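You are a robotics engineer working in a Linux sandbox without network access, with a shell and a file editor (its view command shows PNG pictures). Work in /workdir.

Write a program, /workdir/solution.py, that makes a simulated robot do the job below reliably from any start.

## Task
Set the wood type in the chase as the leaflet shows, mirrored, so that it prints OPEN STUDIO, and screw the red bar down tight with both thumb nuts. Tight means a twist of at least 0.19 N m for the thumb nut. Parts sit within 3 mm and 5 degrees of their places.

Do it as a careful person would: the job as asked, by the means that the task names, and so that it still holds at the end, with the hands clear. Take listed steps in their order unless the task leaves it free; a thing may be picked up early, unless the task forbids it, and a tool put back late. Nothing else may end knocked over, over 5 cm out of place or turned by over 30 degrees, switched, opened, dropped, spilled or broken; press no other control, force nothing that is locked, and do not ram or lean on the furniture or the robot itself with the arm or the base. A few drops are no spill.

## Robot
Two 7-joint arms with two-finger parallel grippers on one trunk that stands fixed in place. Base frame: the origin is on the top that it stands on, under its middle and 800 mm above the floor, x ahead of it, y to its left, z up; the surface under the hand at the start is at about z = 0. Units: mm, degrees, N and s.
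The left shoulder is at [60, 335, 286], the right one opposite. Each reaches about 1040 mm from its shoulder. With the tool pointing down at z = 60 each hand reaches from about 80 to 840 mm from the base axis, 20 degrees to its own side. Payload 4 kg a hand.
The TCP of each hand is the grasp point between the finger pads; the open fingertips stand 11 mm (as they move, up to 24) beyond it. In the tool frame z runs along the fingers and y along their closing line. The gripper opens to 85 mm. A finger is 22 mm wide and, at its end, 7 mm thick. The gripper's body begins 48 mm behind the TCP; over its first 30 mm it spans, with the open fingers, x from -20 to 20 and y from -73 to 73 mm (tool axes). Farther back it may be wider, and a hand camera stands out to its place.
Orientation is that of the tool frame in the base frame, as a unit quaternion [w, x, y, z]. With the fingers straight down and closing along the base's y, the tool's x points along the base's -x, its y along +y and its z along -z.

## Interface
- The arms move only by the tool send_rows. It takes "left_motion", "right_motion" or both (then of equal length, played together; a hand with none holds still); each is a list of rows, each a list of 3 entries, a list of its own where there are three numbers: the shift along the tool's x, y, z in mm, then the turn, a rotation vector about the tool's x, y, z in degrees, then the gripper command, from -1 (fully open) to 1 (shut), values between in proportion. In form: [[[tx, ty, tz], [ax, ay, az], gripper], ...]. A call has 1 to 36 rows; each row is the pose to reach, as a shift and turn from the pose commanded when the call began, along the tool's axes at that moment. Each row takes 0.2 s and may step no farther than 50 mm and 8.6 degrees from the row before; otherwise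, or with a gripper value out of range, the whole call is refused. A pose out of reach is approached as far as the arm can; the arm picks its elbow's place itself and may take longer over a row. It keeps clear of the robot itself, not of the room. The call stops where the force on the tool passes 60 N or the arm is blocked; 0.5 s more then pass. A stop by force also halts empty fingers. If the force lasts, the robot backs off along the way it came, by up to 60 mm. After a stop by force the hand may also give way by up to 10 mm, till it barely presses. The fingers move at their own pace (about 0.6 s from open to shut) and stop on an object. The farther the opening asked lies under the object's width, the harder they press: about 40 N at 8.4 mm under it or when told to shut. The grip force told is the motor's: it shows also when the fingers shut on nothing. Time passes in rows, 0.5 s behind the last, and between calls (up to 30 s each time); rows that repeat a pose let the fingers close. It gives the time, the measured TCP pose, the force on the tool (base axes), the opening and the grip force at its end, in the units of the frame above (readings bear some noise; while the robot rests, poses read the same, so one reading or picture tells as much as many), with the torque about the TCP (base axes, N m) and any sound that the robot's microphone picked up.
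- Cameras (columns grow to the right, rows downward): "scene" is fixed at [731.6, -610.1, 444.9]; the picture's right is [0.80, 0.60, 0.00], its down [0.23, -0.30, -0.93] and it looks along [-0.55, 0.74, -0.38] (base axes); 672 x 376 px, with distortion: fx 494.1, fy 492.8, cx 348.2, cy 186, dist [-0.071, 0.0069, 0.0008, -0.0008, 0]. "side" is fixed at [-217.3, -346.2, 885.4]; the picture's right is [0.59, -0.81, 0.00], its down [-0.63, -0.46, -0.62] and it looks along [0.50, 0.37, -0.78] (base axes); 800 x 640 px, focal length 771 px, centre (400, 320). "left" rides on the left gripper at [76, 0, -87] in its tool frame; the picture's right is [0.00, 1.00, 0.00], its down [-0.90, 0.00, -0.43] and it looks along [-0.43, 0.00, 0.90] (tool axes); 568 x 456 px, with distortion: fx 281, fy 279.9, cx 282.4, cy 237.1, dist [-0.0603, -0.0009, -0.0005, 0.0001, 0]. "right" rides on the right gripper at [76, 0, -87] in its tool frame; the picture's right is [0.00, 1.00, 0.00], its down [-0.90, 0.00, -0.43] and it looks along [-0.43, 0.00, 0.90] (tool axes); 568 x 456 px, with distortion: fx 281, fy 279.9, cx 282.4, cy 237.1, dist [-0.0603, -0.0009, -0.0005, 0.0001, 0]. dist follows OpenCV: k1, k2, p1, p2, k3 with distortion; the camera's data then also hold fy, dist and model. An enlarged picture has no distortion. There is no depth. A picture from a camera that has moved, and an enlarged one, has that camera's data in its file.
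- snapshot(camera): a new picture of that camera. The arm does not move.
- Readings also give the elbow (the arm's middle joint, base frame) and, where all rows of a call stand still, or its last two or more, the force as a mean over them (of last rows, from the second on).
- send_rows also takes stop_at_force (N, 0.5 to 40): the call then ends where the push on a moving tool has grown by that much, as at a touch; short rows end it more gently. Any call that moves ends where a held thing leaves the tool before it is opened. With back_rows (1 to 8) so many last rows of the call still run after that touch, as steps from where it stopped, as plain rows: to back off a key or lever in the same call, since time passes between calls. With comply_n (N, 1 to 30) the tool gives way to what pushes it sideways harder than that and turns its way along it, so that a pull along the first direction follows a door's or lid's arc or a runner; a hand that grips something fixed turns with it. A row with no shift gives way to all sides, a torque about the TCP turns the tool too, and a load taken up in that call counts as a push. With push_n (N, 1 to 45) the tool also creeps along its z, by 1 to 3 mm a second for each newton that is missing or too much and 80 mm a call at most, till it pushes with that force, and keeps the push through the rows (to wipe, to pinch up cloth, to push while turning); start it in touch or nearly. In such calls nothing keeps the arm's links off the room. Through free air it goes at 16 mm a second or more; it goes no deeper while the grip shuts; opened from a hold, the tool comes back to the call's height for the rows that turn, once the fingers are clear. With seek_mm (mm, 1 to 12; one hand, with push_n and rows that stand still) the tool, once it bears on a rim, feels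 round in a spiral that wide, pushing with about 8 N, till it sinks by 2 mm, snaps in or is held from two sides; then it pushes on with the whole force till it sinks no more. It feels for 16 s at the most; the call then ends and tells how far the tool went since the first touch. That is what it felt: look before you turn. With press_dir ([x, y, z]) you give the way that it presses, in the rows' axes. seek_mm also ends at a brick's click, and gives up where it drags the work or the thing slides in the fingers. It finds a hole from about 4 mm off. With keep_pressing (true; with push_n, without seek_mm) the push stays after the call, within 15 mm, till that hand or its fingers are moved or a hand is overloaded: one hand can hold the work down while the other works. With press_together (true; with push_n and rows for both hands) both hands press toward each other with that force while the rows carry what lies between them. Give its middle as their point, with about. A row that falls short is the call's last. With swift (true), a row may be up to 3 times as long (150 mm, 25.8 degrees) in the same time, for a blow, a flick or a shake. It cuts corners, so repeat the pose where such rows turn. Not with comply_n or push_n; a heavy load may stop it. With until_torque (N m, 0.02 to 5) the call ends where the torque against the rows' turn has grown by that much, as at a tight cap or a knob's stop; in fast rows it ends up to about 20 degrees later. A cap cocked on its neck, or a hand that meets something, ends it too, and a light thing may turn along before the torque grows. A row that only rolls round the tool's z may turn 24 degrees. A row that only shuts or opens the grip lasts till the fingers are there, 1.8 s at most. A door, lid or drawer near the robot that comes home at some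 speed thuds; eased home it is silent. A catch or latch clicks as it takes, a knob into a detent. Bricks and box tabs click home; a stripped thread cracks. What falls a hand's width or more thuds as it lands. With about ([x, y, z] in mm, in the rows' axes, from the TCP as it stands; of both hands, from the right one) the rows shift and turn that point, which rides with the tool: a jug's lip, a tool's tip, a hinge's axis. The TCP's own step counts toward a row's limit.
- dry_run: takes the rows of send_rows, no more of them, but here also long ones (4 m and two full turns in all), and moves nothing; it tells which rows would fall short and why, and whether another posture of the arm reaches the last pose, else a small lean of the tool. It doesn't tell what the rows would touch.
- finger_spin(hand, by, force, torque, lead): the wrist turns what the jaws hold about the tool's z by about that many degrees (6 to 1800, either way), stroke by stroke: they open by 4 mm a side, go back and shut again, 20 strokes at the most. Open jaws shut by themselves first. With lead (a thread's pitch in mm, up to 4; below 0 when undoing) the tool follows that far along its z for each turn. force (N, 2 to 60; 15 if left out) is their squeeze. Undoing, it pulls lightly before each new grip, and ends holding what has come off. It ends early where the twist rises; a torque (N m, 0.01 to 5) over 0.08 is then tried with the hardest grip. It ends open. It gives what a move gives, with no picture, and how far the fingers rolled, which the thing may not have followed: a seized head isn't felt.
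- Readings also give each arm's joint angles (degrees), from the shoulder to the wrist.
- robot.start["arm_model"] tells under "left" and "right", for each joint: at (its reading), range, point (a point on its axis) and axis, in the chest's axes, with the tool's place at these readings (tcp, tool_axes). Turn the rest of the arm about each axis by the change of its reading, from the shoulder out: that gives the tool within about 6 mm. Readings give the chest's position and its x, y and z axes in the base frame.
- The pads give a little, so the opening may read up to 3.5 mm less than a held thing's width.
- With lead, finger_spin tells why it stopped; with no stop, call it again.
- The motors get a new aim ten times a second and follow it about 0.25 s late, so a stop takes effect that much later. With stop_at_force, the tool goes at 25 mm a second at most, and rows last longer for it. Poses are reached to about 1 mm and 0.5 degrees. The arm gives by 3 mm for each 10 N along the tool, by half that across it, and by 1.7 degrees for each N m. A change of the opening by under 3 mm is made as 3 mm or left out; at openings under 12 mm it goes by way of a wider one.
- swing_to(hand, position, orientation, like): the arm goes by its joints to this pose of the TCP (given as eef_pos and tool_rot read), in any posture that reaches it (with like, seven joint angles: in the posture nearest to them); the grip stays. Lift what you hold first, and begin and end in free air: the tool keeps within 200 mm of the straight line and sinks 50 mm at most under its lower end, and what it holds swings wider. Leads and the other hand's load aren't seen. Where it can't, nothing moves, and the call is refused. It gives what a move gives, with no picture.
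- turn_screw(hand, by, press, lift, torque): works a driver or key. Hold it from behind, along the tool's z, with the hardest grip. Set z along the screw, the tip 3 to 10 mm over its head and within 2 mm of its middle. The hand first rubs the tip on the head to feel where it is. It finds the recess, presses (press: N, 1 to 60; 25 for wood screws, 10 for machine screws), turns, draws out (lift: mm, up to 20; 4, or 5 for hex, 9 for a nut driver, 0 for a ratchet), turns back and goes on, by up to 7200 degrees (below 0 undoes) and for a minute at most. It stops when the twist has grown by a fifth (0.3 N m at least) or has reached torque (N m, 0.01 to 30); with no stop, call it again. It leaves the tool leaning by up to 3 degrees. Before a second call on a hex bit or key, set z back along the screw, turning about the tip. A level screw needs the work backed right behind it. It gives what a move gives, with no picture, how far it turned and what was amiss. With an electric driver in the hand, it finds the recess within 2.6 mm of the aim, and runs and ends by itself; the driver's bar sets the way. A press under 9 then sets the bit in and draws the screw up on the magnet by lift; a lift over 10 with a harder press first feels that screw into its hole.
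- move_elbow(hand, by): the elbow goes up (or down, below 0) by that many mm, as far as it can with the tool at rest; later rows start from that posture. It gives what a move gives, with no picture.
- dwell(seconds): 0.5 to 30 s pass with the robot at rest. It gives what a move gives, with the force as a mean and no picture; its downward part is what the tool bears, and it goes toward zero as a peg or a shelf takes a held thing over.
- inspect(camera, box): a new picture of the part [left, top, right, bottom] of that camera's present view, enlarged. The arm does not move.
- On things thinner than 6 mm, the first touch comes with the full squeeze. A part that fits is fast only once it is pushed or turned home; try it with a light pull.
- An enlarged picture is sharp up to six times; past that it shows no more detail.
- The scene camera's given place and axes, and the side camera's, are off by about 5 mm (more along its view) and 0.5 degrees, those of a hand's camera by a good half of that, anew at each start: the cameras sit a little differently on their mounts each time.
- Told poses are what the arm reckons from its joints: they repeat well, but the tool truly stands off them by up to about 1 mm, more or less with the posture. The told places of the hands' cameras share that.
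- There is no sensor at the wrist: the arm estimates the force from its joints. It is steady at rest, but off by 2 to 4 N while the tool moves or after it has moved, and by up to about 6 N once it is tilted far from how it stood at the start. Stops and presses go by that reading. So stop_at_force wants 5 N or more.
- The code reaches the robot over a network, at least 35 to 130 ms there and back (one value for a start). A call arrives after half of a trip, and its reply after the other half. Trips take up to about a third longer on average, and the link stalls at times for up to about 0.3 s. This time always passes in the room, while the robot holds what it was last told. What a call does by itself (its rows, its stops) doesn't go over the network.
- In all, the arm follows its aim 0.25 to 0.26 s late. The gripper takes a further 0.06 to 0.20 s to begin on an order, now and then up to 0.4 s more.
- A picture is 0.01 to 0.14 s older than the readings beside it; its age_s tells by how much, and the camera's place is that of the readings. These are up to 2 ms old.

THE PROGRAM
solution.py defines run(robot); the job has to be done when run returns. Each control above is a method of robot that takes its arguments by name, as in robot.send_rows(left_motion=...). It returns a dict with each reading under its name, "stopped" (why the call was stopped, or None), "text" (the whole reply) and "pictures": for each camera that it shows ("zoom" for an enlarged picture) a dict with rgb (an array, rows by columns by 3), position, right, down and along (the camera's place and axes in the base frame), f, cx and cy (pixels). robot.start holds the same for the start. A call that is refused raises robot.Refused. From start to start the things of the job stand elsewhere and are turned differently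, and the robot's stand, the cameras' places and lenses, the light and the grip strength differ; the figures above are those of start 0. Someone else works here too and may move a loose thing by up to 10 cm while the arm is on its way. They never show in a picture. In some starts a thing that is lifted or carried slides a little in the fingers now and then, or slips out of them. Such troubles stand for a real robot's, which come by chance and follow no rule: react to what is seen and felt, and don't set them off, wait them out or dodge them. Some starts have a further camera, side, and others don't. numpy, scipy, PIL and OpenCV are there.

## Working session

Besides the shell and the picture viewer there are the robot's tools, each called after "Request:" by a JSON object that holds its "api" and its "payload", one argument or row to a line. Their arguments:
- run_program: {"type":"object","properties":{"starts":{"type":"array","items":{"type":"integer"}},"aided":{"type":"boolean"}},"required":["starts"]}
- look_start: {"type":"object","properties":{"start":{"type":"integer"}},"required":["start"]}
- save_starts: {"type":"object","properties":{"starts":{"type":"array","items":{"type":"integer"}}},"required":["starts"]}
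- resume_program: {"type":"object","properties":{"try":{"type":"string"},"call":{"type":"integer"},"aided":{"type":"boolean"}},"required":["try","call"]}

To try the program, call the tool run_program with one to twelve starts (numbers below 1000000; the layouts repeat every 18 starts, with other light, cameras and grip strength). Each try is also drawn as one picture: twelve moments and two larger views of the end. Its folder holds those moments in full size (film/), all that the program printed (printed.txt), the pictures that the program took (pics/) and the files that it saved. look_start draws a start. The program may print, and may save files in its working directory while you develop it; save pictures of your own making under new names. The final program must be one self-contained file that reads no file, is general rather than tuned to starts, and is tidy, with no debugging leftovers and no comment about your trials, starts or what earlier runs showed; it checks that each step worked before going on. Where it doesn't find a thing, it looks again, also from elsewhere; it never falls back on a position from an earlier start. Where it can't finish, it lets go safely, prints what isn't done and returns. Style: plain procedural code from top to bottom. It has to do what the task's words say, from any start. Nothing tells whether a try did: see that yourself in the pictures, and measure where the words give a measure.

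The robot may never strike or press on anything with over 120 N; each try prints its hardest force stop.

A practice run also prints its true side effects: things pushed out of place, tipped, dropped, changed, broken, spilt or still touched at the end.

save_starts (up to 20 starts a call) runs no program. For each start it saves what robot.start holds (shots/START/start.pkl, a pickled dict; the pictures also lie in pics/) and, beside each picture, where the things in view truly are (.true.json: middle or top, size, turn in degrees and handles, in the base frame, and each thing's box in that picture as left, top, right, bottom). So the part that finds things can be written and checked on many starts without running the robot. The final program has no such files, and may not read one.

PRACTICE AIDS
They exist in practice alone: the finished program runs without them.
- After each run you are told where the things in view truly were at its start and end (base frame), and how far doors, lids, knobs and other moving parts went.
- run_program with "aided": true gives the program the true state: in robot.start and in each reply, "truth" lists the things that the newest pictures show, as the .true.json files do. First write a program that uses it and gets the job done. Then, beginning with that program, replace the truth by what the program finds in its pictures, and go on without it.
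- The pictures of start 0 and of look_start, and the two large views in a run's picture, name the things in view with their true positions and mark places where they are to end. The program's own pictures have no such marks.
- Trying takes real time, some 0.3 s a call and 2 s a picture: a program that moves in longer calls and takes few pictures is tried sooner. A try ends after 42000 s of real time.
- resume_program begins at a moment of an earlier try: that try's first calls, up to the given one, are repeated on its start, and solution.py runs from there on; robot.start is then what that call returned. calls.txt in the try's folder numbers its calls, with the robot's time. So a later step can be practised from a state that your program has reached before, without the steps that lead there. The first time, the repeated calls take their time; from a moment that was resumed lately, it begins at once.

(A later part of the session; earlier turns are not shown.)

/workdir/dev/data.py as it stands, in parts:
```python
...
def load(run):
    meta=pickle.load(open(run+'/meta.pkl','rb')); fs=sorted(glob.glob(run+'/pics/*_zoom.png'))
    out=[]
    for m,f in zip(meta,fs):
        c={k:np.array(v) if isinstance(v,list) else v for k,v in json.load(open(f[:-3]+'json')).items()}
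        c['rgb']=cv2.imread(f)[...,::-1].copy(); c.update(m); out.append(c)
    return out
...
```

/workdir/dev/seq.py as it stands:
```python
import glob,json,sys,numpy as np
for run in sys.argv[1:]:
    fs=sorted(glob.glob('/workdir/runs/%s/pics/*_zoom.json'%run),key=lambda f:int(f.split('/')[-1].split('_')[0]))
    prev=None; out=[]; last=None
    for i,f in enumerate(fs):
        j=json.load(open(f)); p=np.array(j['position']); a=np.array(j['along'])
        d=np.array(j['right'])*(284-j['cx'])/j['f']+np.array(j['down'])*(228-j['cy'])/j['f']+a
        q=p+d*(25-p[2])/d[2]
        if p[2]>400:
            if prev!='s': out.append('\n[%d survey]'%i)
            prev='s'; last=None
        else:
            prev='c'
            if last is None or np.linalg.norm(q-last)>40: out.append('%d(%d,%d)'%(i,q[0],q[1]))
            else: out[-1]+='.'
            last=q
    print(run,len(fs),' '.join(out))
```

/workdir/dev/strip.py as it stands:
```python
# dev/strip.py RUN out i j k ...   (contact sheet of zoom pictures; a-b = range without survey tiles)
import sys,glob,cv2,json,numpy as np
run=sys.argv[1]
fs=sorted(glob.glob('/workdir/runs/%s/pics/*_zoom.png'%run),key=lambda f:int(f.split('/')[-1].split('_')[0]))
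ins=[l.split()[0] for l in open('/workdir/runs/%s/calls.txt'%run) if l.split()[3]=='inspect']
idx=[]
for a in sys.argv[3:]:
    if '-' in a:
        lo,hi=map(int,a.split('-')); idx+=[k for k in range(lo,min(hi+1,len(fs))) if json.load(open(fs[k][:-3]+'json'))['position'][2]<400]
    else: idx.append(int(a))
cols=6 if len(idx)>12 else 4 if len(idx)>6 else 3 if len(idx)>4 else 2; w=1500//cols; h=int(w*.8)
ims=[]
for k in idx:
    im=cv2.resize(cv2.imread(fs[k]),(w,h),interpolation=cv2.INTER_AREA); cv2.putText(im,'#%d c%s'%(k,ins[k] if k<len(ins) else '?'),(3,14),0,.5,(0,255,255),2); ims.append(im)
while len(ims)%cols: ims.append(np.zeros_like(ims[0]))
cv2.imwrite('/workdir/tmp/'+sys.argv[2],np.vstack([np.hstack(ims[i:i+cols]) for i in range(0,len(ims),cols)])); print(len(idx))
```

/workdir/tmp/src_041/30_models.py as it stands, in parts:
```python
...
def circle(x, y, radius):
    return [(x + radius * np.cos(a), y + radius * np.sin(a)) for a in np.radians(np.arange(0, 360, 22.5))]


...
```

```bash
cd /workdir && cat > dev/measure.py <<'E'
import numpy as np
# true end places: line 1 (6), line 2 (6), strip, bar as x y yaw; then both nuts as x y
D={148:"355 -126 -89 354 -98 91 354 -66 -89 353 -36 -89 353 -6 91 352 22 91 299 -123 -89 299 -95 -89 298 -64 -89 297 -32 -89 297 -9 91 297 15 91 326 -53 -89 253 -54 -89 241 -10 242 -98",
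104:"352 -24 -90 352 4 -90 352 37 -90 352 66 -90 353 96 90 353 123 90 297 -20 90 297 8 -90 297 39 -91 297 72 -90 297 94 -90 297 118 90 324 50 -90 251 50 -90 241 94 240 6",
77:"355 -75 90 354 -47 91 354 -14 -89 354 15 -89 353 44 -89 353 73 90 299 -72 90 299 -43 -89 298 -13 -90 299 20 -89 298 43 -89 298 66 -89 326 -1 -89 253 -2 -90 242 42 243 -46",
79:"351 -23 90 351 5 -90 351 39 -90 351 68 -89 350 97 -90 350 125 -90 296 -20 -90 295 9 -90 296 39 -89 295 72 -90 295 95 -90 295 118 -90 323 51 -90 251 50 -90 239 94 239 6",
80:"353 -25 90 353 4 -90 352 38 -90 352 66 -90 352 96 90 352 123 -90 298 -21 -90 298 7 -90 297 37 -90 297 70 -90 297 93 -90 297 117 90 325 49 -90 252 49 -90 240 93 241 5",
81:"352 -74 -90 352 -46 -90 352 -12 -90 352 17 -90 352 47 90 352 74 -90 297 -70 -90 297 -42 -90 297 -11 -90 297 22 -90 296 44 -90 296 68 -90 324 0 90 251 0 -90 240 44 240 -44",
82:"353 -24 -89 353 4 -89 353 37 -89 352 67 -89 352 96 -89 352 124 91 297 -21 91 297 8 -89 296 39 -89 297 71 -89 296 94 -89 297 117 -89 325 50 -89 252 49 -89 240 93 241 5",
83:"304 -24 90 304 4 -90 303 36 -90 303 66 -90 303 96 90 303 123 90 249 -21 90 248 7 -90 248 39 -88 247 71 -90 248 93 -90 247 117 90 276 50 -90 203 49 -90 191 93 192 5",
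84:"349 29 89 350 57 -91 350 91 -91 350 120 -91 351 150 -91 351 177 -91 294 34 -91 294 63 -92 295 94 -91 295 126 -91 296 148 89 296 172 -91 323 104 -91 249 105 -91 239 149 238 61",
85:"353 27 -89 352 55 -89 352 87 -89 352 117 -89 351 147 91 351 174 -89 298 29 91 297 58 -89 297 89 -89 296 121 -89 296 144 -89 296 168 91 324 100 -89 251 99 -89 240 143 241 55",
92:"352 -24 -90 352 5 90 351 37 -90 351 67 -90 351 97 90 351 124 -90 297 -20 90 296 8 -90 296 39 -90 296 72 -90 296 94 90 296 118 -90 324 50 -90 251 50 -89 240 94 240 6",
105:"302 77 90 302 105 -90 302 138 -90 302 167 -90 302 197 -90 303 224 -90 247 80 -90 247 109 -90 247 140 -90 247 173 -90 247 195 -90 248 219 -90 275 150 -90 202 151 -90 191 195 190 107"}
def line(ws): e=np.cumsum([0]+ws)-sum(ws)/2; return (e[1:]+e[:-1])/2
home=np.array([(47.5,y) for y in line([22,34,30,26,33,22])]+[(-7.5,y) for y in line([29,28,31,32,13,34])]+[(20,0),(-53.6,0)])
for s,t in D.items():
    v=np.array(t.split(),float); P=v[:42].reshape(14,3); n=v[42:].reshape(2,2); d=n[0]-n[1]; a=np.arctan2(-d[0],d[1])
    R=np.array([[np.cos(a),-np.sin(a)],[np.sin(a),np.cos(a)]]); L=(P[:,:2]-n.mean(0))@R-(64.6,0)
    print(s,'worst %.1f mm, %.1f deg'%(np.linalg.norm(L-home,axis=1).max(),np.abs((P[:,2]-np.degrees(a))%180-90).max()))
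E
python3 dev/measure.py; python3 dev/strip.py 042_start81 a.png 95 96 97 126 128 129 130 131 132 133 134 135 136 137 139 141 143 144; grep -n -i -E "debug|todo|trial|truth|pickle|open\(|start [0-9]|run [0-9]|earlier|imwrite|note\(" solution.py; grep -c "print(" solution.py; grep -n "^import\|^from" solution.py
```

```text
148 worst 2.4 mm, 0.3 deg
104 worst 2.5 mm, 0.7 deg
77 worst 2.2 mm, 0.7 deg
79 worst 2.7 mm, 1.0 deg
80 worst 2.8 mm, 0.7 deg
81 worst 2.0 mm, 0.0 deg
82 worst 2.2 mm, 0.3 deg
83 worst 2.4 mm, 1.3 deg
84 worst 2.4 mm, 1.3 deg
85 worst 2.0 mm, 0.3 deg
92 worst 2.3 mm, 1.0 deg
105 worst 2.5 mm, 0.7 deg
18
1369:def reopen(job):
1706:            reopen(job)
1983:        reopen(job)
2
2:from itertools import product
4:import cv2
5:import numpy as np
6:from numpy.linalg import norm
7:from scipy.optimize import least_squares
8:from scipy.spatial import KDTree
9:from scipy.spatial.transform import Rotation
```

View /workdir/tmp/a.png

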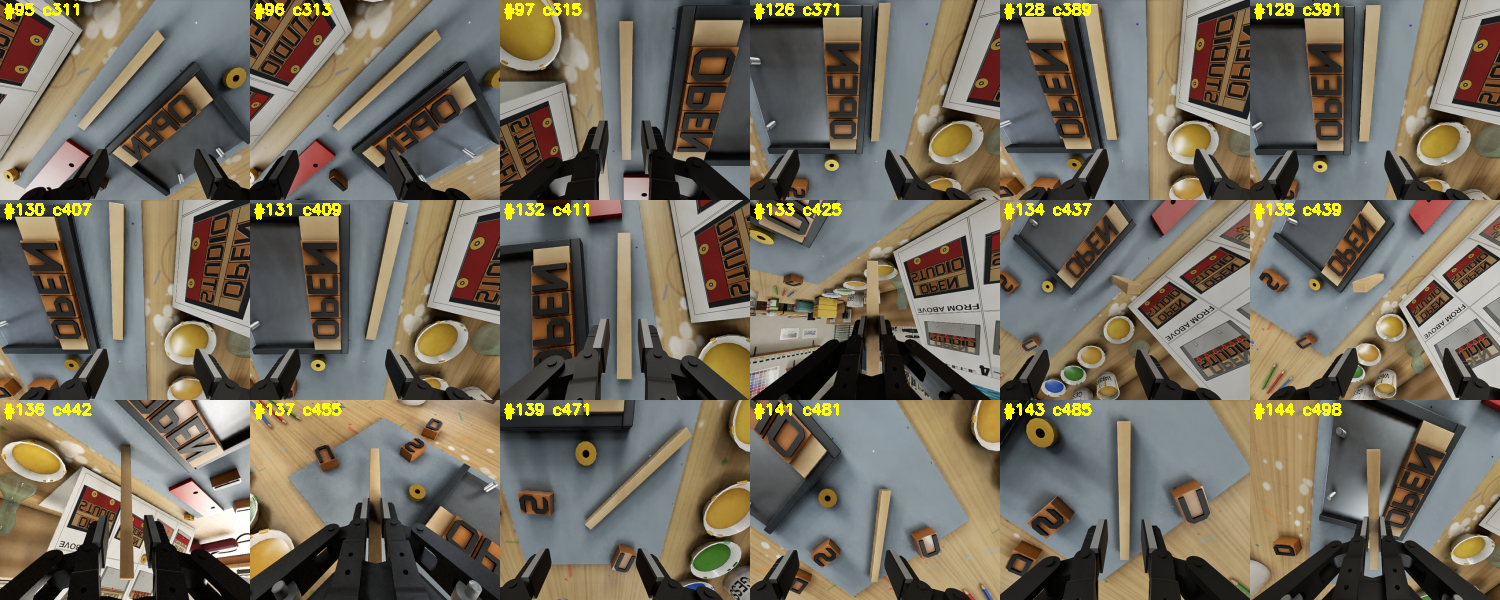

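```bash
cd /workdir; cat src/65_forme.py; python3 - <<'E'
import json
d=json.load(open('shots/130/pics/000_side.true.json'))
d=d if isinstance(d,list) else d.get('things',d)
print(type(d),len(d)); print([x if not isinstance(x,dict) else (x.get('name'),list(x)) for x in d][:3]); print([x.get('name') for x in d if isinstance(x,dict)])
E
cat >> dev/measure.py <<'E'
print('yaw from the far line, the strip and the nuts together')
E=[]
for s,t in D.items():
    v=np.array(t.split(),float); P=v[:42].reshape(14,3); n=v[42:].reshape(2,2)
    A=np.r_[P[:6,:2]-P[:6,:2].mean(0),n-n.mean(0)]; a=np.mean([np.arctan(-(A[:,0]@A[:,1])/(A[:,1]@A[:,1])),np.radians(np.mean(P[:,2]%180-90))])
    R=np.array([[np.cos(a),-np.sin(a)],[np.sin(a),np.cos(a)]]); L=(P[:,:2]-n.mean(0))@R-(64.6,0); e=L-home; E.append(e)
    k=np.linalg.norm(e,axis=1).argmax(); print(s,'worst %.1f mm'%np.linalg.norm(e[k]),k,e[k].round(1))
E=np.array(E); np.set_printoptions(precision=1,suppress=True,linewidth=160); print('mean dx',E[...,0].mean(0)); print('mean dy',E[...,1].mean(0)); print('sd dx',E[...,0].std(0)); print('sd dy',E[...,1].std(0))
E
python3 dev/measure.py | tail -17
```

```text
# ---------------------------------------------------------------- the forme

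def make_slot(kind, x, y, side=0, bottom=0):
    """A part's place in the chase's frame, and the side toward which it is packed."""
    return {"kind": kind, "pose": frame(turn(Z, -90), (x, y, bottom + SIZES[kind][2] / 2)), "side": side,
            "done": False, "tight": False, "steps": 0, "pushes": 0}


def make_slots():
    """All places in the order of work. A line is packed from both walls, and its third piece closes it."""
    lines = []
    for x, kinds in zip((HEAD - 21, HEAD - 76), LINES):
        widths = np.array([SIZES[kind][0] for kind in kinds])
        middles, spare = np.cumsum(widths) - widths / 2 - widths.sum() / 2, INNER - widths.sum() / 2
        lines.append([make_slot(kinds[k], x, middles[k] + side * spare, side)
                      for k, side in ((0, -1), (1, -1), (5, 1), (4, 1), (3, 1), (2, 0))])
    nuts = [make_slot("nut", x, y, bottom=SIZES["bar"][2]) for x, y, _ in STUDS]
    return [*lines[0], make_slot("strip", HEAD - 48.5, 0), *lines[1], make_slot("bar", STUDS[0, 0] + 11, 0), *nuts]


def spins(kind):
    """The turns about its own z that leave a part looking the same."""
    step = 30 if kind == "nut" else 180 if kind in ("spacer", "strip", *"OSNI") else 360
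    return [frame(turn(Z, angle)) for angle in range(0, 360, step)]


def misfit(job, part, slot):
    """How a part lies off a slot: its shift in the chase's frame, and its angle."""
    pose = inverse(job["chase"]) @ part["pose"]
    angle = min(apart(slot["pose"] @ S, pose)[1] for S in spins(slot["kind"]))
    return pose[:3, 3] - slot["pose"][:3, 3], slope(pose[:3, 2]) if slot["kind"] == "nut" else angle


def sits(job, part, slot):
    if part["kind"] != slot["kind"] or part["pose"] is None:
        return False
    offset, angle = misfit(job, part, slot)
    return norm(offset[:2]) < 2.6 and abs(offset[2]) < (2.2 if part["kind"] == "nut" else 1.6) and angle < 4


def finished(job, slot):
    return slot["done"] and any(part["sure"] and sits(job, part, slot) for part in job["parts"])


def reopen(job):
    """Has all that is set looked at and packed again, when something is in the way of the next part."""
    for slot in job["slots"]:
        slot.update(done=False, pushes=0)


def part_for(job, slot):
    """The nearest part of a slot's kind that isn't set in another slot. One whose place isn't known comes last."""
    return min((part for part in job["parts"] if part["kind"] == slot["kind"]), key=lambda part: (
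        any(sits(job, part, other) for other in job["slots"] if other is not slot),
        np.inf if part["pose"] is None else norm(misfit(job, part, slot)[0])))
<class 'list'> 16
[('blank spacer', ['name', 'centre', 'size', 'yaw', 'tilt', 'foot_top_z', 'box']), ('letter o block', ['name', 'centre', 'size', 'yaw', 'tilt', 'foot_top_z']), ('letter p block', ['name', 'centre', 'size', 'yaw', 'tilt', 'foot_top_z'])]
['blank spacer', 'letter o block', 'letter p block', 'letter e block', 'letter n block', 'blank spacer', 'letter s block', 'letter t block', 'letter u block', 'letter d block', 'letter i block', 'letter o block', 'spacing strip', 'red foot bar', 'thumb nut', 'thumb nut']
yaw from the far line, the strip and the nuts together
148 worst 1.6 mm 5 [-0.3  1.6]
104 worst 2.0 mm 11 [-0.9  1.8]
77 worst 2.2 mm 6 [-1.4 -1.7]
79 worst 2.2 mm 5 [-0.8  2. ]
80 worst 2.0 mm 0 [ 0.1 -2. ]
81 worst 2.0 mm 4 [-0.1  2. ]
82 worst 2.3 mm 6 [-1.5 -1.7]
83 worst 2.0 mm 7 [-0.8 -1.8]
84 worst 1.8 mm 0 [-0.4 -1.8]
85 worst 2.0 mm 6 [-0.6 -1.8]
92 worst 2.1 mm 7 [-1.3 -1.7]
105 worst 1.9 mm 6 [-0.4 -1.8]
mean dx [-0.3 -0.3 -0.4 -0.5 -0.4 -0.3 -0.5 -0.7 -0.8 -0.8 -0.8 -0.6 -0.5  0.1]
mean dy [-1.5 -1.3 -0.3  1.   1.3  1.2 -1.3 -1.3  0.   1.1  1.1  1.3 -0.  -0. ]
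sd dx [0.3 0.4 0.4 0.3 0.4 0.4 0.5 0.5 0.5 0.4 0.3 0.5 0.4 0.5]
sd dy [0.4 0.4 0.8 0.4 0.6 0.3 0.3 0.3 0.5 0.5 0.3 0.3 0.4 0.1]
```

View /workdir/start0/pics/000_side.png

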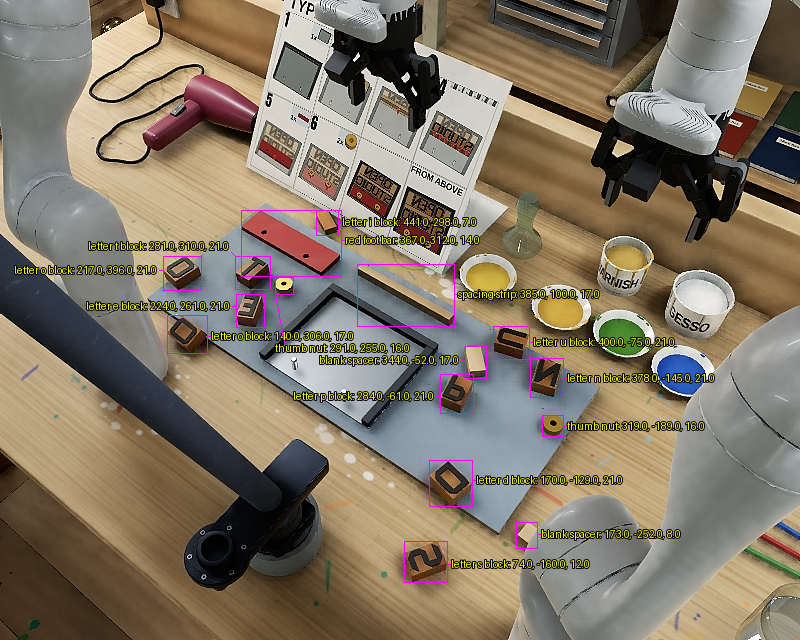

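```bash
cd /workdir && python3 - <<'E'
import glob,cv2,numpy as np
def pic(run,i):
    fs=sorted(glob.glob('runs/%s/pics/*_zoom.png'%run),key=lambda f:int(f.split('/')[-1].split('_')[0])); return cv2.imread(fs[i])
a=pic('040_start130',150); print(a.shape)
h,w=a.shape[:2]; a=cv2.resize(a[:int(h*.38),int(w*.12):int(w*.98)],None,fx=1400/(w*.86),fy=1400/(w*.86),interpolation=cv2.INTER_CUBIC)
b=pic('042_start81',134); b=cv2.resize(b[int(h*.28):int(h*.72),int(w*.55):],None,fx=2.6*568/w,fy=2.6*568/w,interpolation=cv2.INTER_CUBIC)
c=pic('042_start81',135); c=cv2.resize(c[int(h*.2):int(h*.64),int(w*.55):],None,fx=2.6*568/w,fy=2.6*568/w,interpolation=cv2.INTER_CUBIC)
r=np.hstack([b[:520],c[:520]]); r=cv2.copyMakeBorder(r,0,0,0,max(a.shape[1]-r.shape[1],0),0)[:,:a.shape[1]]
cv2.imwrite('tmp/a.png',np.vstack([a,r]))
E
```

```text
(453, 568, 3)Traceback (most recent call last):
  File "<stdin>", line 8, in <module>
    return _nx.concatenate(arrs, 1, dtype=dtype, casting=casting)
           ~~~~~~~~~~~~~~~^^^^^^^^^^^^^^^^^^^^^^^^^^^^^^^^^^^^^^^
ValueError: all the input array dimensions except for the concatenation axis must match exactly, but along dimension 0, the array at index 0 has size 520 and the array at index 1 has size 517
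```

View /workdir/tmp/a.png

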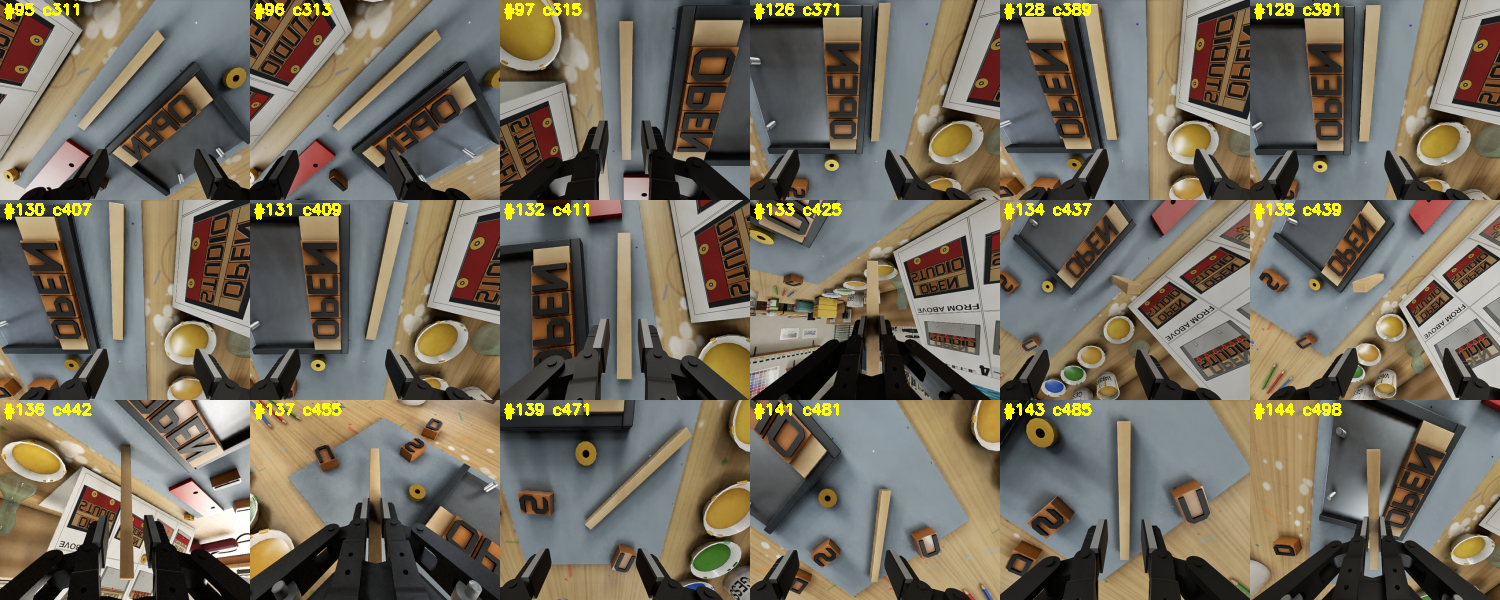

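```bash
cd /workdir && python3 - <<'E'
import glob,cv2,numpy as np
def pic(run,i):
    fs=sorted(glob.glob('runs/%s/pics/*_zoom.png'%run),key=lambda f:int(f.split('/')[-1].split('_')[0])); return cv2.imread(fs[i])
a=pic('042_start81',133)[60:270,320:560]; b=pic('042_start81',136)[0:210,300:540]
cv2.imwrite('tmp/b.png',np.hstack([cv2.resize(x,None,fx=3.2,fy=3.2,interpolation=cv2.INTER_CUBIC) for x in (a,b)]))
E
```

```text
(no output)
```

View /workdir/tmp/b.png

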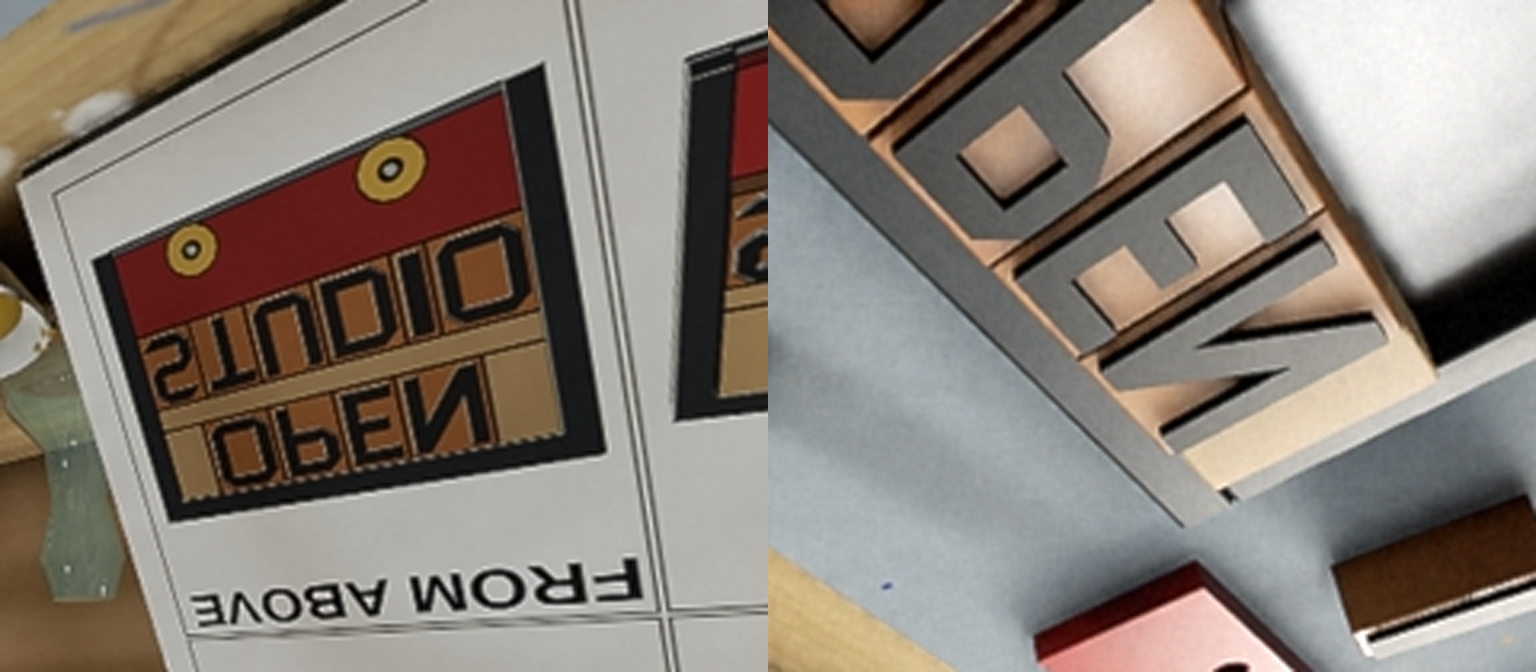

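```bash
cd /workdir && python3 - <<'E'
import cv2,numpy as np
im=cv2.imread('tmp/b.png'); k=5
uv=lambda x,y:((107-y)*k,(90.5-x)*k)
src=np.float32([(93,261),(545,61),(607,452),(168,523)]); dst=np.float32([uv(-80.5,-97),uv(-80.5,97),uv(80.5,97),uv(80.5,-97)])
r=cv2.warpPerspective(im,cv2.getPerspectiveTransform(src,dst),(214*k,181*k),flags=cv2.INTER_CUBIC); r=cv2.convertScaleAbs(r,alpha=1.6)
for x,ws in ((47.5,[22,34,30,26,33,22]),(-7.5,[29,28,31,32,13,34])):
    for y in np.cumsum([0]+ws)-sum(ws)/2: cv2.line(r,np.int32(uv(x-8,y)),np.int32(uv(x+8,y)),(0,255,0),1)
for x in (68.5,26.5,13.5,-28.5,-30.6,-76.6): cv2.line(r,np.int32(uv(x,-20)),np.int32(uv(x,20)),(0,255,0),1)
for y in (-44,44): cv2.circle(r,np.int32(uv(-64.6,y)),13*k,(0,255,0),1)
cv2.imwrite('tmp/c.png',r)
E
```

```text
(no output)
```

View /workdir/tmp/c.png

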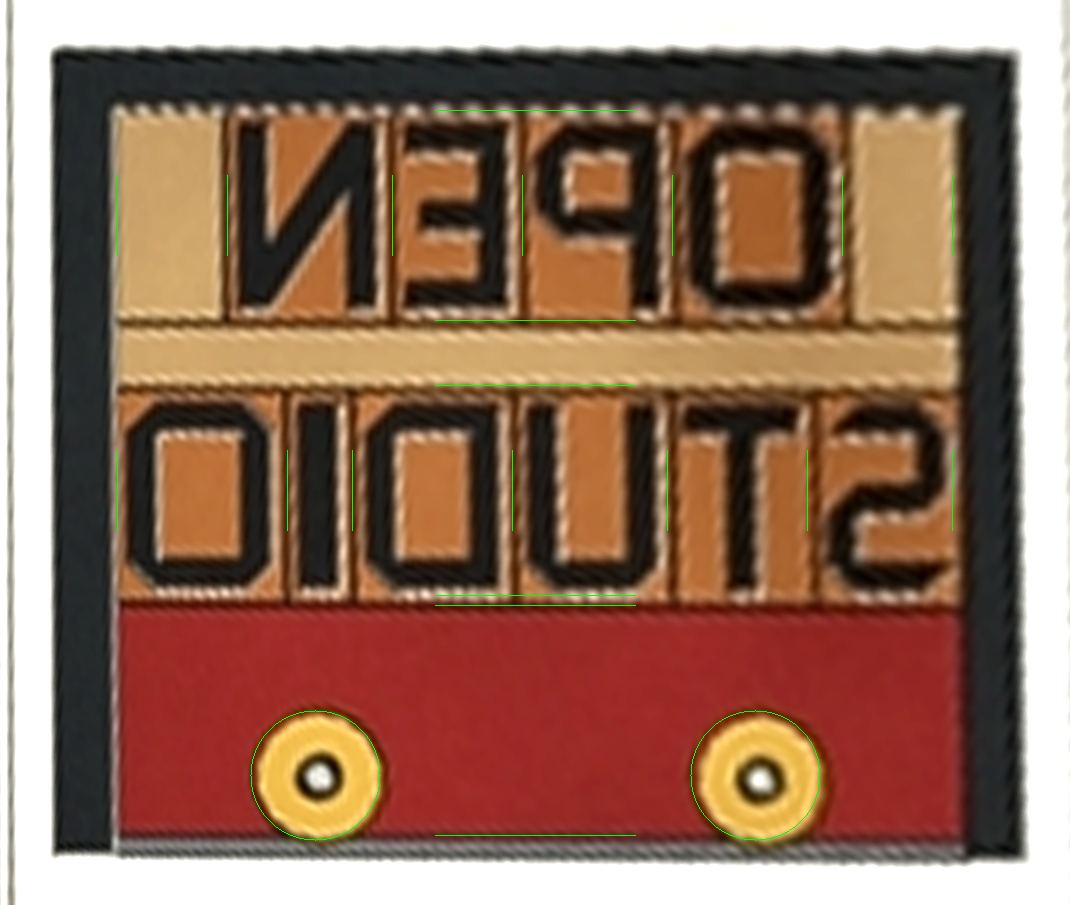

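```bash
cd /workdir
cmp solution.py tmp/solution_041.py && echo same
```

```text
same
```

Request:
{"api": "run_program", "payload": {
  "starts": [126,91,93,114,88,89]
}}

```text
start 126: the program ran to its end; ended at 2099 s after 1107 calls; force stops 0; side effects: none; picture: runs/044_start126/film.png
truly, at the start (base frame, mm): blank spacer middle [344.0, -52.0, 17.0], turned 133.0 degrees; letter o block middle [140.0, 306.0, 17.0], turned -4.0 degrees; letter p block middle [284.0, -61.0, 21.0], turned 101.0 degrees; letter e block middle [224.0, 261.0, 21.0], turned -63.0 degrees; letter n block middle [378.0, -145.0, 21.0], turned -74.0 degrees; blank spacer middle [173.0, -252.0, 8.0], turned 175.0 degrees; letter s block middle [74.0, -160.0, 12.0], turned 57.0 degrees; letter t block middle [281.0, 310.0, 21.0], turned -90.0 degrees; letter u block middle [400.0, -75.0, 21.0], turned -164.0 degrees; letter d block middle [170.0, -129.0, 21.0], turned -12.0 degrees; letter i block middle [441.0, 298.0, 7.0], turned -142.0 degrees; letter o block middle [217.0, 396.0, 21.0], turned -99.0 degrees; spacing strip middle [385.0, 100.0, 17.0], turned -90.0 degrees; red foot bar middle [367.0, 312.0, 14.0], turned -90.0 degrees; thumb nut middle [291.0, 255.0, 16.0], turned -103.0 degrees; thumb nut middle [319.0, -189.0, 16.0], turned -69.0 degrees
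truly, at the end (base frame, mm): blank spacer middle [302.0, 26.0, 20.0], turned 90.0 degrees; letter o block middle [247.0, 168.0, 24.0], turned 90.0 degrees; letter p block middle [302.0, 87.0, 24.0], turned -90.0 degrees; letter e block middle [302.0, 117.0, 24.0], turned -90.0 degrees; letter n block middle [303.0, 147.0, 24.0], turned -90.0 degrees; blank spacer middle [303.0, 174.0, 20.0], turned 90.0 degrees; letter s block middle [247.0, 30.0, 24.0], turned 90.0 degrees; letter t block middle [247.0, 59.0, 24.0], turned -90.0 degrees; letter u block middle [247.0, 90.0, 24.0], turned -90.0 degrees; letter d block middle [247.0, 122.0, 24.0], turned -90.0 degrees; letter i block middle [248.0, 145.0, 24.0], turned -90.0 degrees; letter o block middle [302.0, 54.0, 24.0], turned -90.0 degrees; spacing strip middle [275.0, 101.0, 20.0], turned -90.0 degrees; red foot bar middle [201.0, 101.0, 16.0], turned -90.0 degrees; thumb nut middle [190.0, 57.0, 27.0], turned -128.0 degrees; thumb nut middle [191.0, 145.0, 27.0], turned -75.0 degrees
The type is set and both nuts are tight.

start 91: the program ran to its end; ended at 1809 s after 952 calls; force stops 0; side effects: none; picture: runs/044_start91/film.png
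truly, at the start (base frame, mm): blank spacer middle [281.0, -110.0, 17.0], turned -90.0 degrees; letter o block middle [197.0, 310.0, 21.0], turned -90.0 degrees; letter p block middle [281.0, -46.0, 21.0], turned -90.0 degrees; letter e block middle [217.0, 251.0, 21.0], turned 124.0 degrees; letter n block middle [391.0, -193.0, 21.0], turned 89.0 degrees; blank spacer middle [189.0, -229.0, 13.0], turned 160.0 degrees; letter s block middle [246.0, -300.0, 12.0], turned 5.0 degrees; letter t block middle [384.0, 463.0, 12.0], turned -7.0 degrees; letter u block middle [367.0, -97.0, 21.0], turned -27.0 degrees; letter d block middle [77.0, -69.0, 12.0], turned -72.0 degrees; letter i block middle [281.0, 246.0, 21.0], turned -90.0 degrees; letter o block middle [221.0, 404.0, 21.0], turned 101.0 degrees; spacing strip middle [385.0, 100.0, 17.0], turned -90.0 degrees; red foot bar middle [367.0, 312.0, 14.0], turned -90.0 degrees; thumb nut middle [274.0, 455.0, 7.0], turned -176.0 degrees; thumb nut middle [356.0, -28.0, 16.0], turned -176.0 degrees
truly, at the end (base frame, mm): blank spacer middle [301.0, 27.0, 20.0], turned -90.0 degrees; letter o block middle [301.0, 55.0, 24.0], turned -90.0 degrees; letter p block middle [302.0, 87.0, 24.0], turned -90.0 degrees; letter e block middle [302.0, 117.0, 24.0], turned -90.0 degrees; letter n block middle [302.0, 147.0, 24.0], turned 90.0 degrees; blank spacer middle [302.0, 174.0, 20.0], turned 90.0 degrees; letter s block middle [246.0, 30.0, 24.0], turned 90.0 degrees; letter t block middle [246.0, 59.0, 24.0], turned -91.0 degrees; letter u block middle [246.0, 90.0, 24.0], turned -91.0 degrees; letter d block middle [247.0, 122.0, 24.0], turned -90.0 degrees; letter i block middle [247.0, 145.0, 24.0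], turned -90.0 degrees; letter o block middle [247.0, 168.0, 24.0], turned 90.0 degrees; spacing strip middle [274.0, 101.0, 20.0], turned -90.0 degrees; red foot bar middle [201.0, 101.0, 16.0], turned -90.0 degrees; thumb nut middle [190.0, 145.0, 27.0], turned 164.0 degrees; thumb nut middle [190.0, 57.0, 27.0], turned 179.0 degrees
The type is set and both nuts are tight.

start 93: the program ran to its end; ended at 1928 s after 1002 calls; force stops 0; side effects: none; picture: runs/044_start93/film.png
truly, at the start (base frame, mm): blank spacer middle [281.0, -110.0, 17.0], turned -90.0 degrees; letter o block middle [197.0, 310.0, 21.0], turned -90.0 degrees; letter p block middle [281.0, -46.0, 21.0], turned -90.0 degrees; letter e block middle [150.0, 253.0, 20.0], turned 117.0 degrees; letter n block middle [308.0, -174.0, 21.0], turned -16.0 degrees; blank spacer middle [26.0, -204.0, 8.0], turned -172.0 degrees; letter s block middle [218.0, -117.0, 21.0], turned 100.0 degrees; letter t block middle [280.0, 500.0, 12.0], turned -84.0 degrees; letter u block middle [400.0, -66.0, 21.0], turned -87.0 degrees; letter d block middle [241.0, -228.0, 17.0], turned -135.0 degrees; letter i block middle [276.0, 323.0, 21.0], turned -150.0 degrees; letter o block middle [218.0, 407.0, 21.0], turned 109.0 degrees; spacing strip middle [385.0, 100.0, 17.0], turned -90.0 degrees; red foot bar middle [367.0, 312.0, 14.0], turned -90.0 degrees; thumb nut middle [287.0, 408.0, 16.0], turned -176.0 degrees; thumb nut middle [364.0, -161.0, 16.0], turned 46.0 degrees
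truly, at the end (base frame, mm): blank spacer middle [302.0, 26.0, 20.0], turned -89.0 degrees; letter o block middle [301.0, 54.0, 24.0], turned -89.0 degrees; letter p block middle [301.0, 87.0, 24.0], turned -89.0 degrees; letter e block middle [301.0, 116.0, 24.0], turned -89.0 degrees; letter n block middle [300.0, 146.0, 24.0], turned -89.0 degrees; blank spacer middle [300.0, 173.0, 20.0], turned -89.0 degrees; letter s block middle [246.0, 29.0, 24.0], turned 91.0 degrees; letter t block middle [246.0, 57.0, 24.0], turned -89.0 degrees; letter u block middle [245.0, 87.0, 24.0], turned -89.0 degrees; letter d block middle [245.0, 121.0, 24.0], turned -89.0 degrees; letter i block middle [245.0, 143.0, 24.0], turned 91.0 degrees; letter o block middle [245.0, 167.0, 24.0], turned 91.0 degrees; spacing strip middle [273.0, 99.0, 20.0], turned -89.0 degrees; red foot bar middle [199.0, 98.0, 16.0], turned -90.0 degrees; thumb nut middle [189.0, 142.0, 27.0], turned 160.0 degrees; thumb nut middle [190.0, 54.0, 27.0], turned 41.0 degrees
The type is set and both nuts are tight.

start 114: the program ran to its end; ended at 1152 s after 477 calls; force stops 0; side effects: none; picture: runs/044_start114/film.png
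truly, at the start (base frame, mm): blank spacer middle [475.0, -179.0, 14.0], turned -114.0 degrees; letter o block middle [265.0, 262.0, 21.0], turned -69.0 degrees; letter p block middle [348.0, -107.0, 21.0], turned -146.0 degrees; letter e block middle [283.0, 184.0, 21.0], turned 178.0 degrees; letter n block middle [415.0, -160.0, 21.0], turned -90.0 degrees; blank spacer middle [250.0, -277.0, 12.0], turned -66.0 degrees; letter s block middle [190.0, -167.0, 17.0], turned -64.0 degrees; letter t block middle [350.0, 239.0, 21.0], turned -118.0 degrees; letter u block middle [398.0, -222.0, 21.0], turned -60.0 degrees; letter d block middle [262.0, -157.0, 21.0], turned 19.0 degrees; letter i block middle [331.0, 196.0, 21.0], turned -90.0 degrees; letter o block middle [247.0, 324.0, 21.0], turned -90.0 degrees; spacing strip middle [435.0, 50.0, 17.0], turned -90.0 degrees; red foot bar middle [417.0, 262.0, 14.0], turned -90.0 degrees; thumb nut middle [331.0, 324.0, 16.0], turned -90.0 degrees; thumb nut middle [399.0, -75.0, 16.0], turned 83.0 degrees
truly, at the end (base frame, mm): blank spacer middle [475.0, -179.0, 14.0], turned -114.0 degrees; letter o block middle [352.0, 4.0, 24.0], turned -90.0 degrees; letter p block middle [348.0, -107.0, 21.0], turned -146.0 degrees; letter e block middle [283.0, 184.0, 21.0], turned 178.0 degrees; letter n block middle [415.0, -160.0, 21.0], turned -90.0 degrees; blank spacer middle [352.0, -24.0, 20.0], turned -90.0 degrees; letter s block middle [190.0, -167.0, 17.0], turned -64.0 degrees; letter t block middle [350.0, 239.0, 21.0], turned -118.0 degrees; letter u block middle [398.0, -222.0, 21.0], turned -60.0 degrees; letter d block middle [262.0, -157.0, 21.0], turned 19.0 degrees; letter i block middle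 [331.0, 196.0, 21.0], turned -90.0 degrees; letter o block middle [247.0, 324.0, 21.0], turned -90.0 degrees; spacing strip middle [435.0, 50.0, 17.0], turned -90.0 degrees; red foot bar middle [417.0, 262.0, 14.0], turned -90.0 degrees; thumb nut middle [331.0, 324.0, 16.0], turned -90.0 degrees; thumb nut middle [399.0, -75.0, 16.0], turned 83.0 degrees
Not done: spacer, N, E, P, strip, S, T, O, I, D, U, bar, nut, nut

start 88: the program ran to its end; ended at 2056 s after 1218 calls; force stops 0; side effects: none; picture: runs/044_start88/film.png
truly, at the start (base frame, mm): blank spacer middle [265.0, -284.0, 17.0], turned -60.0 degrees; letter o block middle [197.0, 210.0, 21.0], turned -90.0 degrees; letter p block middle [281.0, -146.0, 21.0], turned -90.0 degrees; letter e block middle [165.0, 156.0, 21.0], turned 117.0 degrees; letter n block middle [365.0, -210.0, 21.0], turned -90.0 degrees; blank spacer middle [192.0, -317.0, 15.0], turned -8.0 degrees; letter s block middle [238.0, -388.0, 12.0], turned -125.0 degrees; letter t block middle [281.0, 210.0, 21.0], turned -90.0 degrees; letter u block middle [398.0, -148.0, 21.0], turned -114.0 degrees; letter d block middle [46.0, -161.0, 12.0], turned 49.0 degrees; letter i block middle [281.0, 146.0, 21.0], turned -90.0 degrees; letter o block middle [247.0, 286.0, 21.0], turned 121.0 degrees; spacing strip middle [385.0, 0.0, 17.0], turned -90.0 degrees; red foot bar middle [367.0, 212.0, 14.0], turned -90.0 degrees; thumb nut middle [408.0, 367.0, 7.0], turned -175.0 degrees; thumb nut middle [379.0, -305.0, 16.0], turned 60.0 degrees
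truly, at the end (base frame, mm): blank spacer middle [300.0, -73.0, 20.0], turned -90.0 degrees; letter o block middle [300.0, -45.0, 24.0], turned -90.0 degrees; letter p block middle [300.0, -12.0, 24.0], turned -90.0 degrees; letter e block middle [300.0, 17.0, 24.0], turned -90.0 degrees; letter n block middle [300.0, 47.0, 24.0], turned -90.0 degrees; blank spacer middle [300.0, 75.0, 20.0], turned -90.0 degrees; letter s block middle [245.0, -69.0, 24.0], turned -90.0 degrees; letter t block middle [245.0, -41.0, 24.0], turned -90.0 degrees; letter u block middle [245.0, -10.0, 24.0], turned -90.0 degrees; letter d block middle [245.0, 23.0, 24.0], turned -90.0 degrees; letter i block middle [245.0, 45.0, 24.0], turned -90.0 degrees; letter o block middle [245.0, 69.0, 24.0], turned 90.0 degrees; spacing strip middle [273.0, 1.0, 20.0], turned -90.0 degrees; red foot bar middle [200.0, 1.0, 16.0], turned -90.0 degrees; thumb nut middle [189.0, 45.0, 27.0], turned 160.0 degrees; thumb nut middle [189.0, -43.0, 27.0], turned 58.0 degrees
The type is set and both nuts are tight.

start 89: the program ran to its end; ended at 1846 s after 987 calls; force stops 0; side effects: none; picture: runs/044_start89/film.png
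truly, at the start (base frame, mm): blank spacer middle [342.0, -192.0, 17.0], turned -119.0 degrees; letter o block middle [172.0, 300.0, 21.0], turned 27.0 degrees; letter p block middle [305.0, -74.0, 21.0], turned -169.0 degrees; letter e block middle [197.0, 246.0, 21.0], turned -90.0 degrees; letter n block middle [406.0, -198.0, 21.0], turned -153.0 degrees; blank spacer middle [225.0, -206.0, 17.0], turned -134.0 degrees; letter s block middle [130.0, -83.0, 12.0], turned 97.0 degrees; letter t block middle [301.0, 424.0, 17.0], turned 180.0 degrees; letter u block middle [197.0, -30.0, 21.0], turned -101.0 degrees; letter d block middle [53.0, -103.0, 12.0], turned 7.0 degrees; letter i block middle [290.0, 306.0, 21.0], turned 147.0 degrees; letter o block middle [157.0, 383.0, 21.0], turned 12.0 degrees; spacing strip middle [385.0, 100.0, 17.0], turned -90.0 degrees; red foot bar middle [367.0, 312.0, 14.0], turned -90.0 degrees; thumb nut middle [275.0, 240.0, 16.0], turned 66.0 degrees; thumb nut middle [423.0, -43.0, 11.0], turned -94.0 degrees
truly, at the end (base frame, mm): blank spacer middle [303.0, 27.0, 20.0], turned -90.0 degrees; letter o block middle [303.0, 55.0, 24.0], turned 90.0 degrees; letter p block middle [304.0, 87.0, 24.0], turned -90.0 degrees; letter e block middle [304.0, 116.0, 24.0], turned -90.0 degrees; letter n block middle [304.0, 147.0, 24.0], turned -90.0 degrees; blank spacer middle [304.0, 174.0, 20.0], turned -90.0 degrees; letter s block middle [248.0, 30.0, 24.0], turned 90.0 degrees; letter t block middle [248.0, 60.0, 24.0], turned -90.0 degrees; letter u block middle [249.0, 90.0, 24.0], turned -90.0 degrees; letter d block middle [248.0, 122.0, 24.0], turned -90.0 degrees; letter i block middle [249.0, 145.0, 24.0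], turned 90.0 degrees; letter o block middle [249.0, 168.0, 24.0], turned 90.0 degrees; spacing strip middle [276.0, 100.0, 20.0], turned -90.0 degrees; red foot bar middle [203.0, 101.0, 16.0], turned -90.0 degrees; thumb nut middle [192.0, 57.0, 27.0], turned 62.0 degrees; thumb nut middle [192.0, 145.0, 27.0], turned -105.0 degrees
The type is set and both nuts are tight.
```

```bash
cd /workdir; python3 dev/seq.py 044_start114 | cut -c1-400; cat dev/mkmeta.py | sed -n 12,14p | cut -c1-200
```

```text
044_start114 245 
[0 survey] 48(346,-106).... 53(358,236).. 56(346,-106).... 61(240,-284).. 64(348,8).. 67(257,267).. 70(384,8).... 75(385,-508). 77(411,-153). 79(182,-162). 81(349,232). 83(261,-148). 85(540,425)... 
[89 survey] 105(464,575). 107(547,314)..... 
[113 survey] 141(543,305)................. 
[159 survey] 187(543,305)................. 
[205 survey] 233(544,305)...........
for i,p in enumerate(J):
    T=camera_pose(p); miss={h:abs((568*F[h]/p['f']+.5)%1-.5) for h in HANDS}
    if abs(miss['left']-miss['right'])>.12 and min(miss.values())<.08: hand=min(HANDS,key=miss.get)
```

Request:
{"api": "save_starts", "payload": {
  "starts": [114]
}}

```text
shots/114: start.pkl, pics/000_scene.true.json, pics/000_right.true.json, pics/000_left.true.json, pics/000_side.true.json
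```

```bash
cd /workdir && python3 dev/strip.py 044_start114 a.png 75 77 85 86 87 88 105 107 108 109 141 142; cat src/70_plan.py | sed -n '/^def plan/,$p'; sed -n '/^def drag/,$p' src/80_hands.py
```

```text
12
def plan(job, part, slot, skews=(0,)):
    """How to move a part toward its slot, or with none out of the way: a hand, grasp, width and opening; or None."""
    kind, pose = part["kind"], part["pose"]
    balls = {hand: obstacles(job, hand, part) for hand in HANDS}
    ways = [(cost, hand, grasp, width) for cost, grasp, width in grasps(kind, pose, skews) for hand in HANDS
            if not failed_before(job, hand, pose @ grasp)]
    openings = {}
    for final, goals in goal_groups(job, part, slot, pose):
        found = []
        for number, (cost, hand, grasp, width) in enumerate(ways):
            if found and cost > found[0][0] + 0.01:
                break
            held = {"kind": kind, "pose": inverse(grasp), "width": width}
            tool = pose @ grasp
            if number not in openings:
                openings[number] = pick_opening(job, hand, balls[hand], tool, width)
            for goal in sorted(goals, key=lambda goal: apart(goal[0], pose)[1]) if openings[number] else []:
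                tools = lowering(job, hand, balls[hand], held, goal, final, 1.5)
                if tools is not None:
                    angles = [joint_angles(job, hand), posture(job, hand, tool), posture(job, hand, tools[0])]
                    travel = np.abs(np.diff(angles, axis=0)).max(1).sum() + 150 * (tool_pose(job, hand)[2, 3] > 280)
                    found.append((cost, travel, (hand, grasp, width, openings[number])))
                    break
        if found:
            note("   plan", kind, "final" if final else "staged", found[0][0], len(found))
            return min(found, key=lambda entry: entry[1])[2]
    return None
def drag(job, part):
    """Draws a part a little toward the most open side, with shut fingers pressing on its top.

    A long part goes broadside. The bar is drawn by a raised edge that leads, so as to tip over what it leans on.
    """
    things = KDTree(standing_things(job, part, 1)[:, :2])
    points, middle = outline(part["kind"], part["pose"]), part["pose"][:3, 3]
    yaws = [yaw for yaw in range(0, 360, 15) if abs(turn(Z, yaw) @ X @ long_axis(part)) < 0.15]
    yaw = min(yaws, key=lambda yaw: sum(
        np.exp(-things.query((points + way * turn(Z, yaw) @ X)[:, :2])[0] / 10).mean() for way in (5, 15, 25)))
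    direction, in_chase = turn(Z, yaw) @ X, over_chase(job, part["pose"])
    raised = part["kind"] == "bar" and part["pose"][:3, 2] @ direction < -0.3
    lead = raised * (points[points[:, 2].argmax()] - middle) @ direction
    tips = [top_of(part, middle + (lead + ahead) * direction) for ahead in (0, 3, 6, 9)]
    hand = point_at(job, part, tips, (yaw + 90, yaw - 90)) or point_at(job, part, tips, range(0, 360, 30))
    if hand is not None:
        nudge(job, hand, -9 * Z)
        send(job, hand, [tool_pose(job, hand)] * 5, push_n=8)
        straight(job, hand, frame(p=25 * direction) @ tool_pose(job, hand), 1.5, push_n=8)
        note("   dragged", yaw, lead, tool_pose(job, hand)[:3, 3], job["reading"][hand + "_force"])
        rise(job, hand)
        part.update(pose=frame(p=20 * direction) @ part["pose"], sure=False)
        if in_chase:
            search(job, job["chase"][:3, 3], 60, OFFSETS[0])


def screw(job, part, slot):
    """Puts the fingers round a nut that sits on its stud, and screws it on."""
    place, width = part["pose"][:3, 3], SIZES["nut"][0]
    part["pose"] = frame(p=place)
    poses = [frame(turn(Z, yaw) @ DOWN, place - 2.5 * Z) @ shift(z=-finger_tip(width)) for yaw in range(0, 360, 45)]
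    way = free_pose(job, poses, width + 10, part)
    if way is not None and reach_for(job, part, way[0], inverse(part["pose"]) @ way[1], width + 10):
        spin(job, way[0], part, slot)
```

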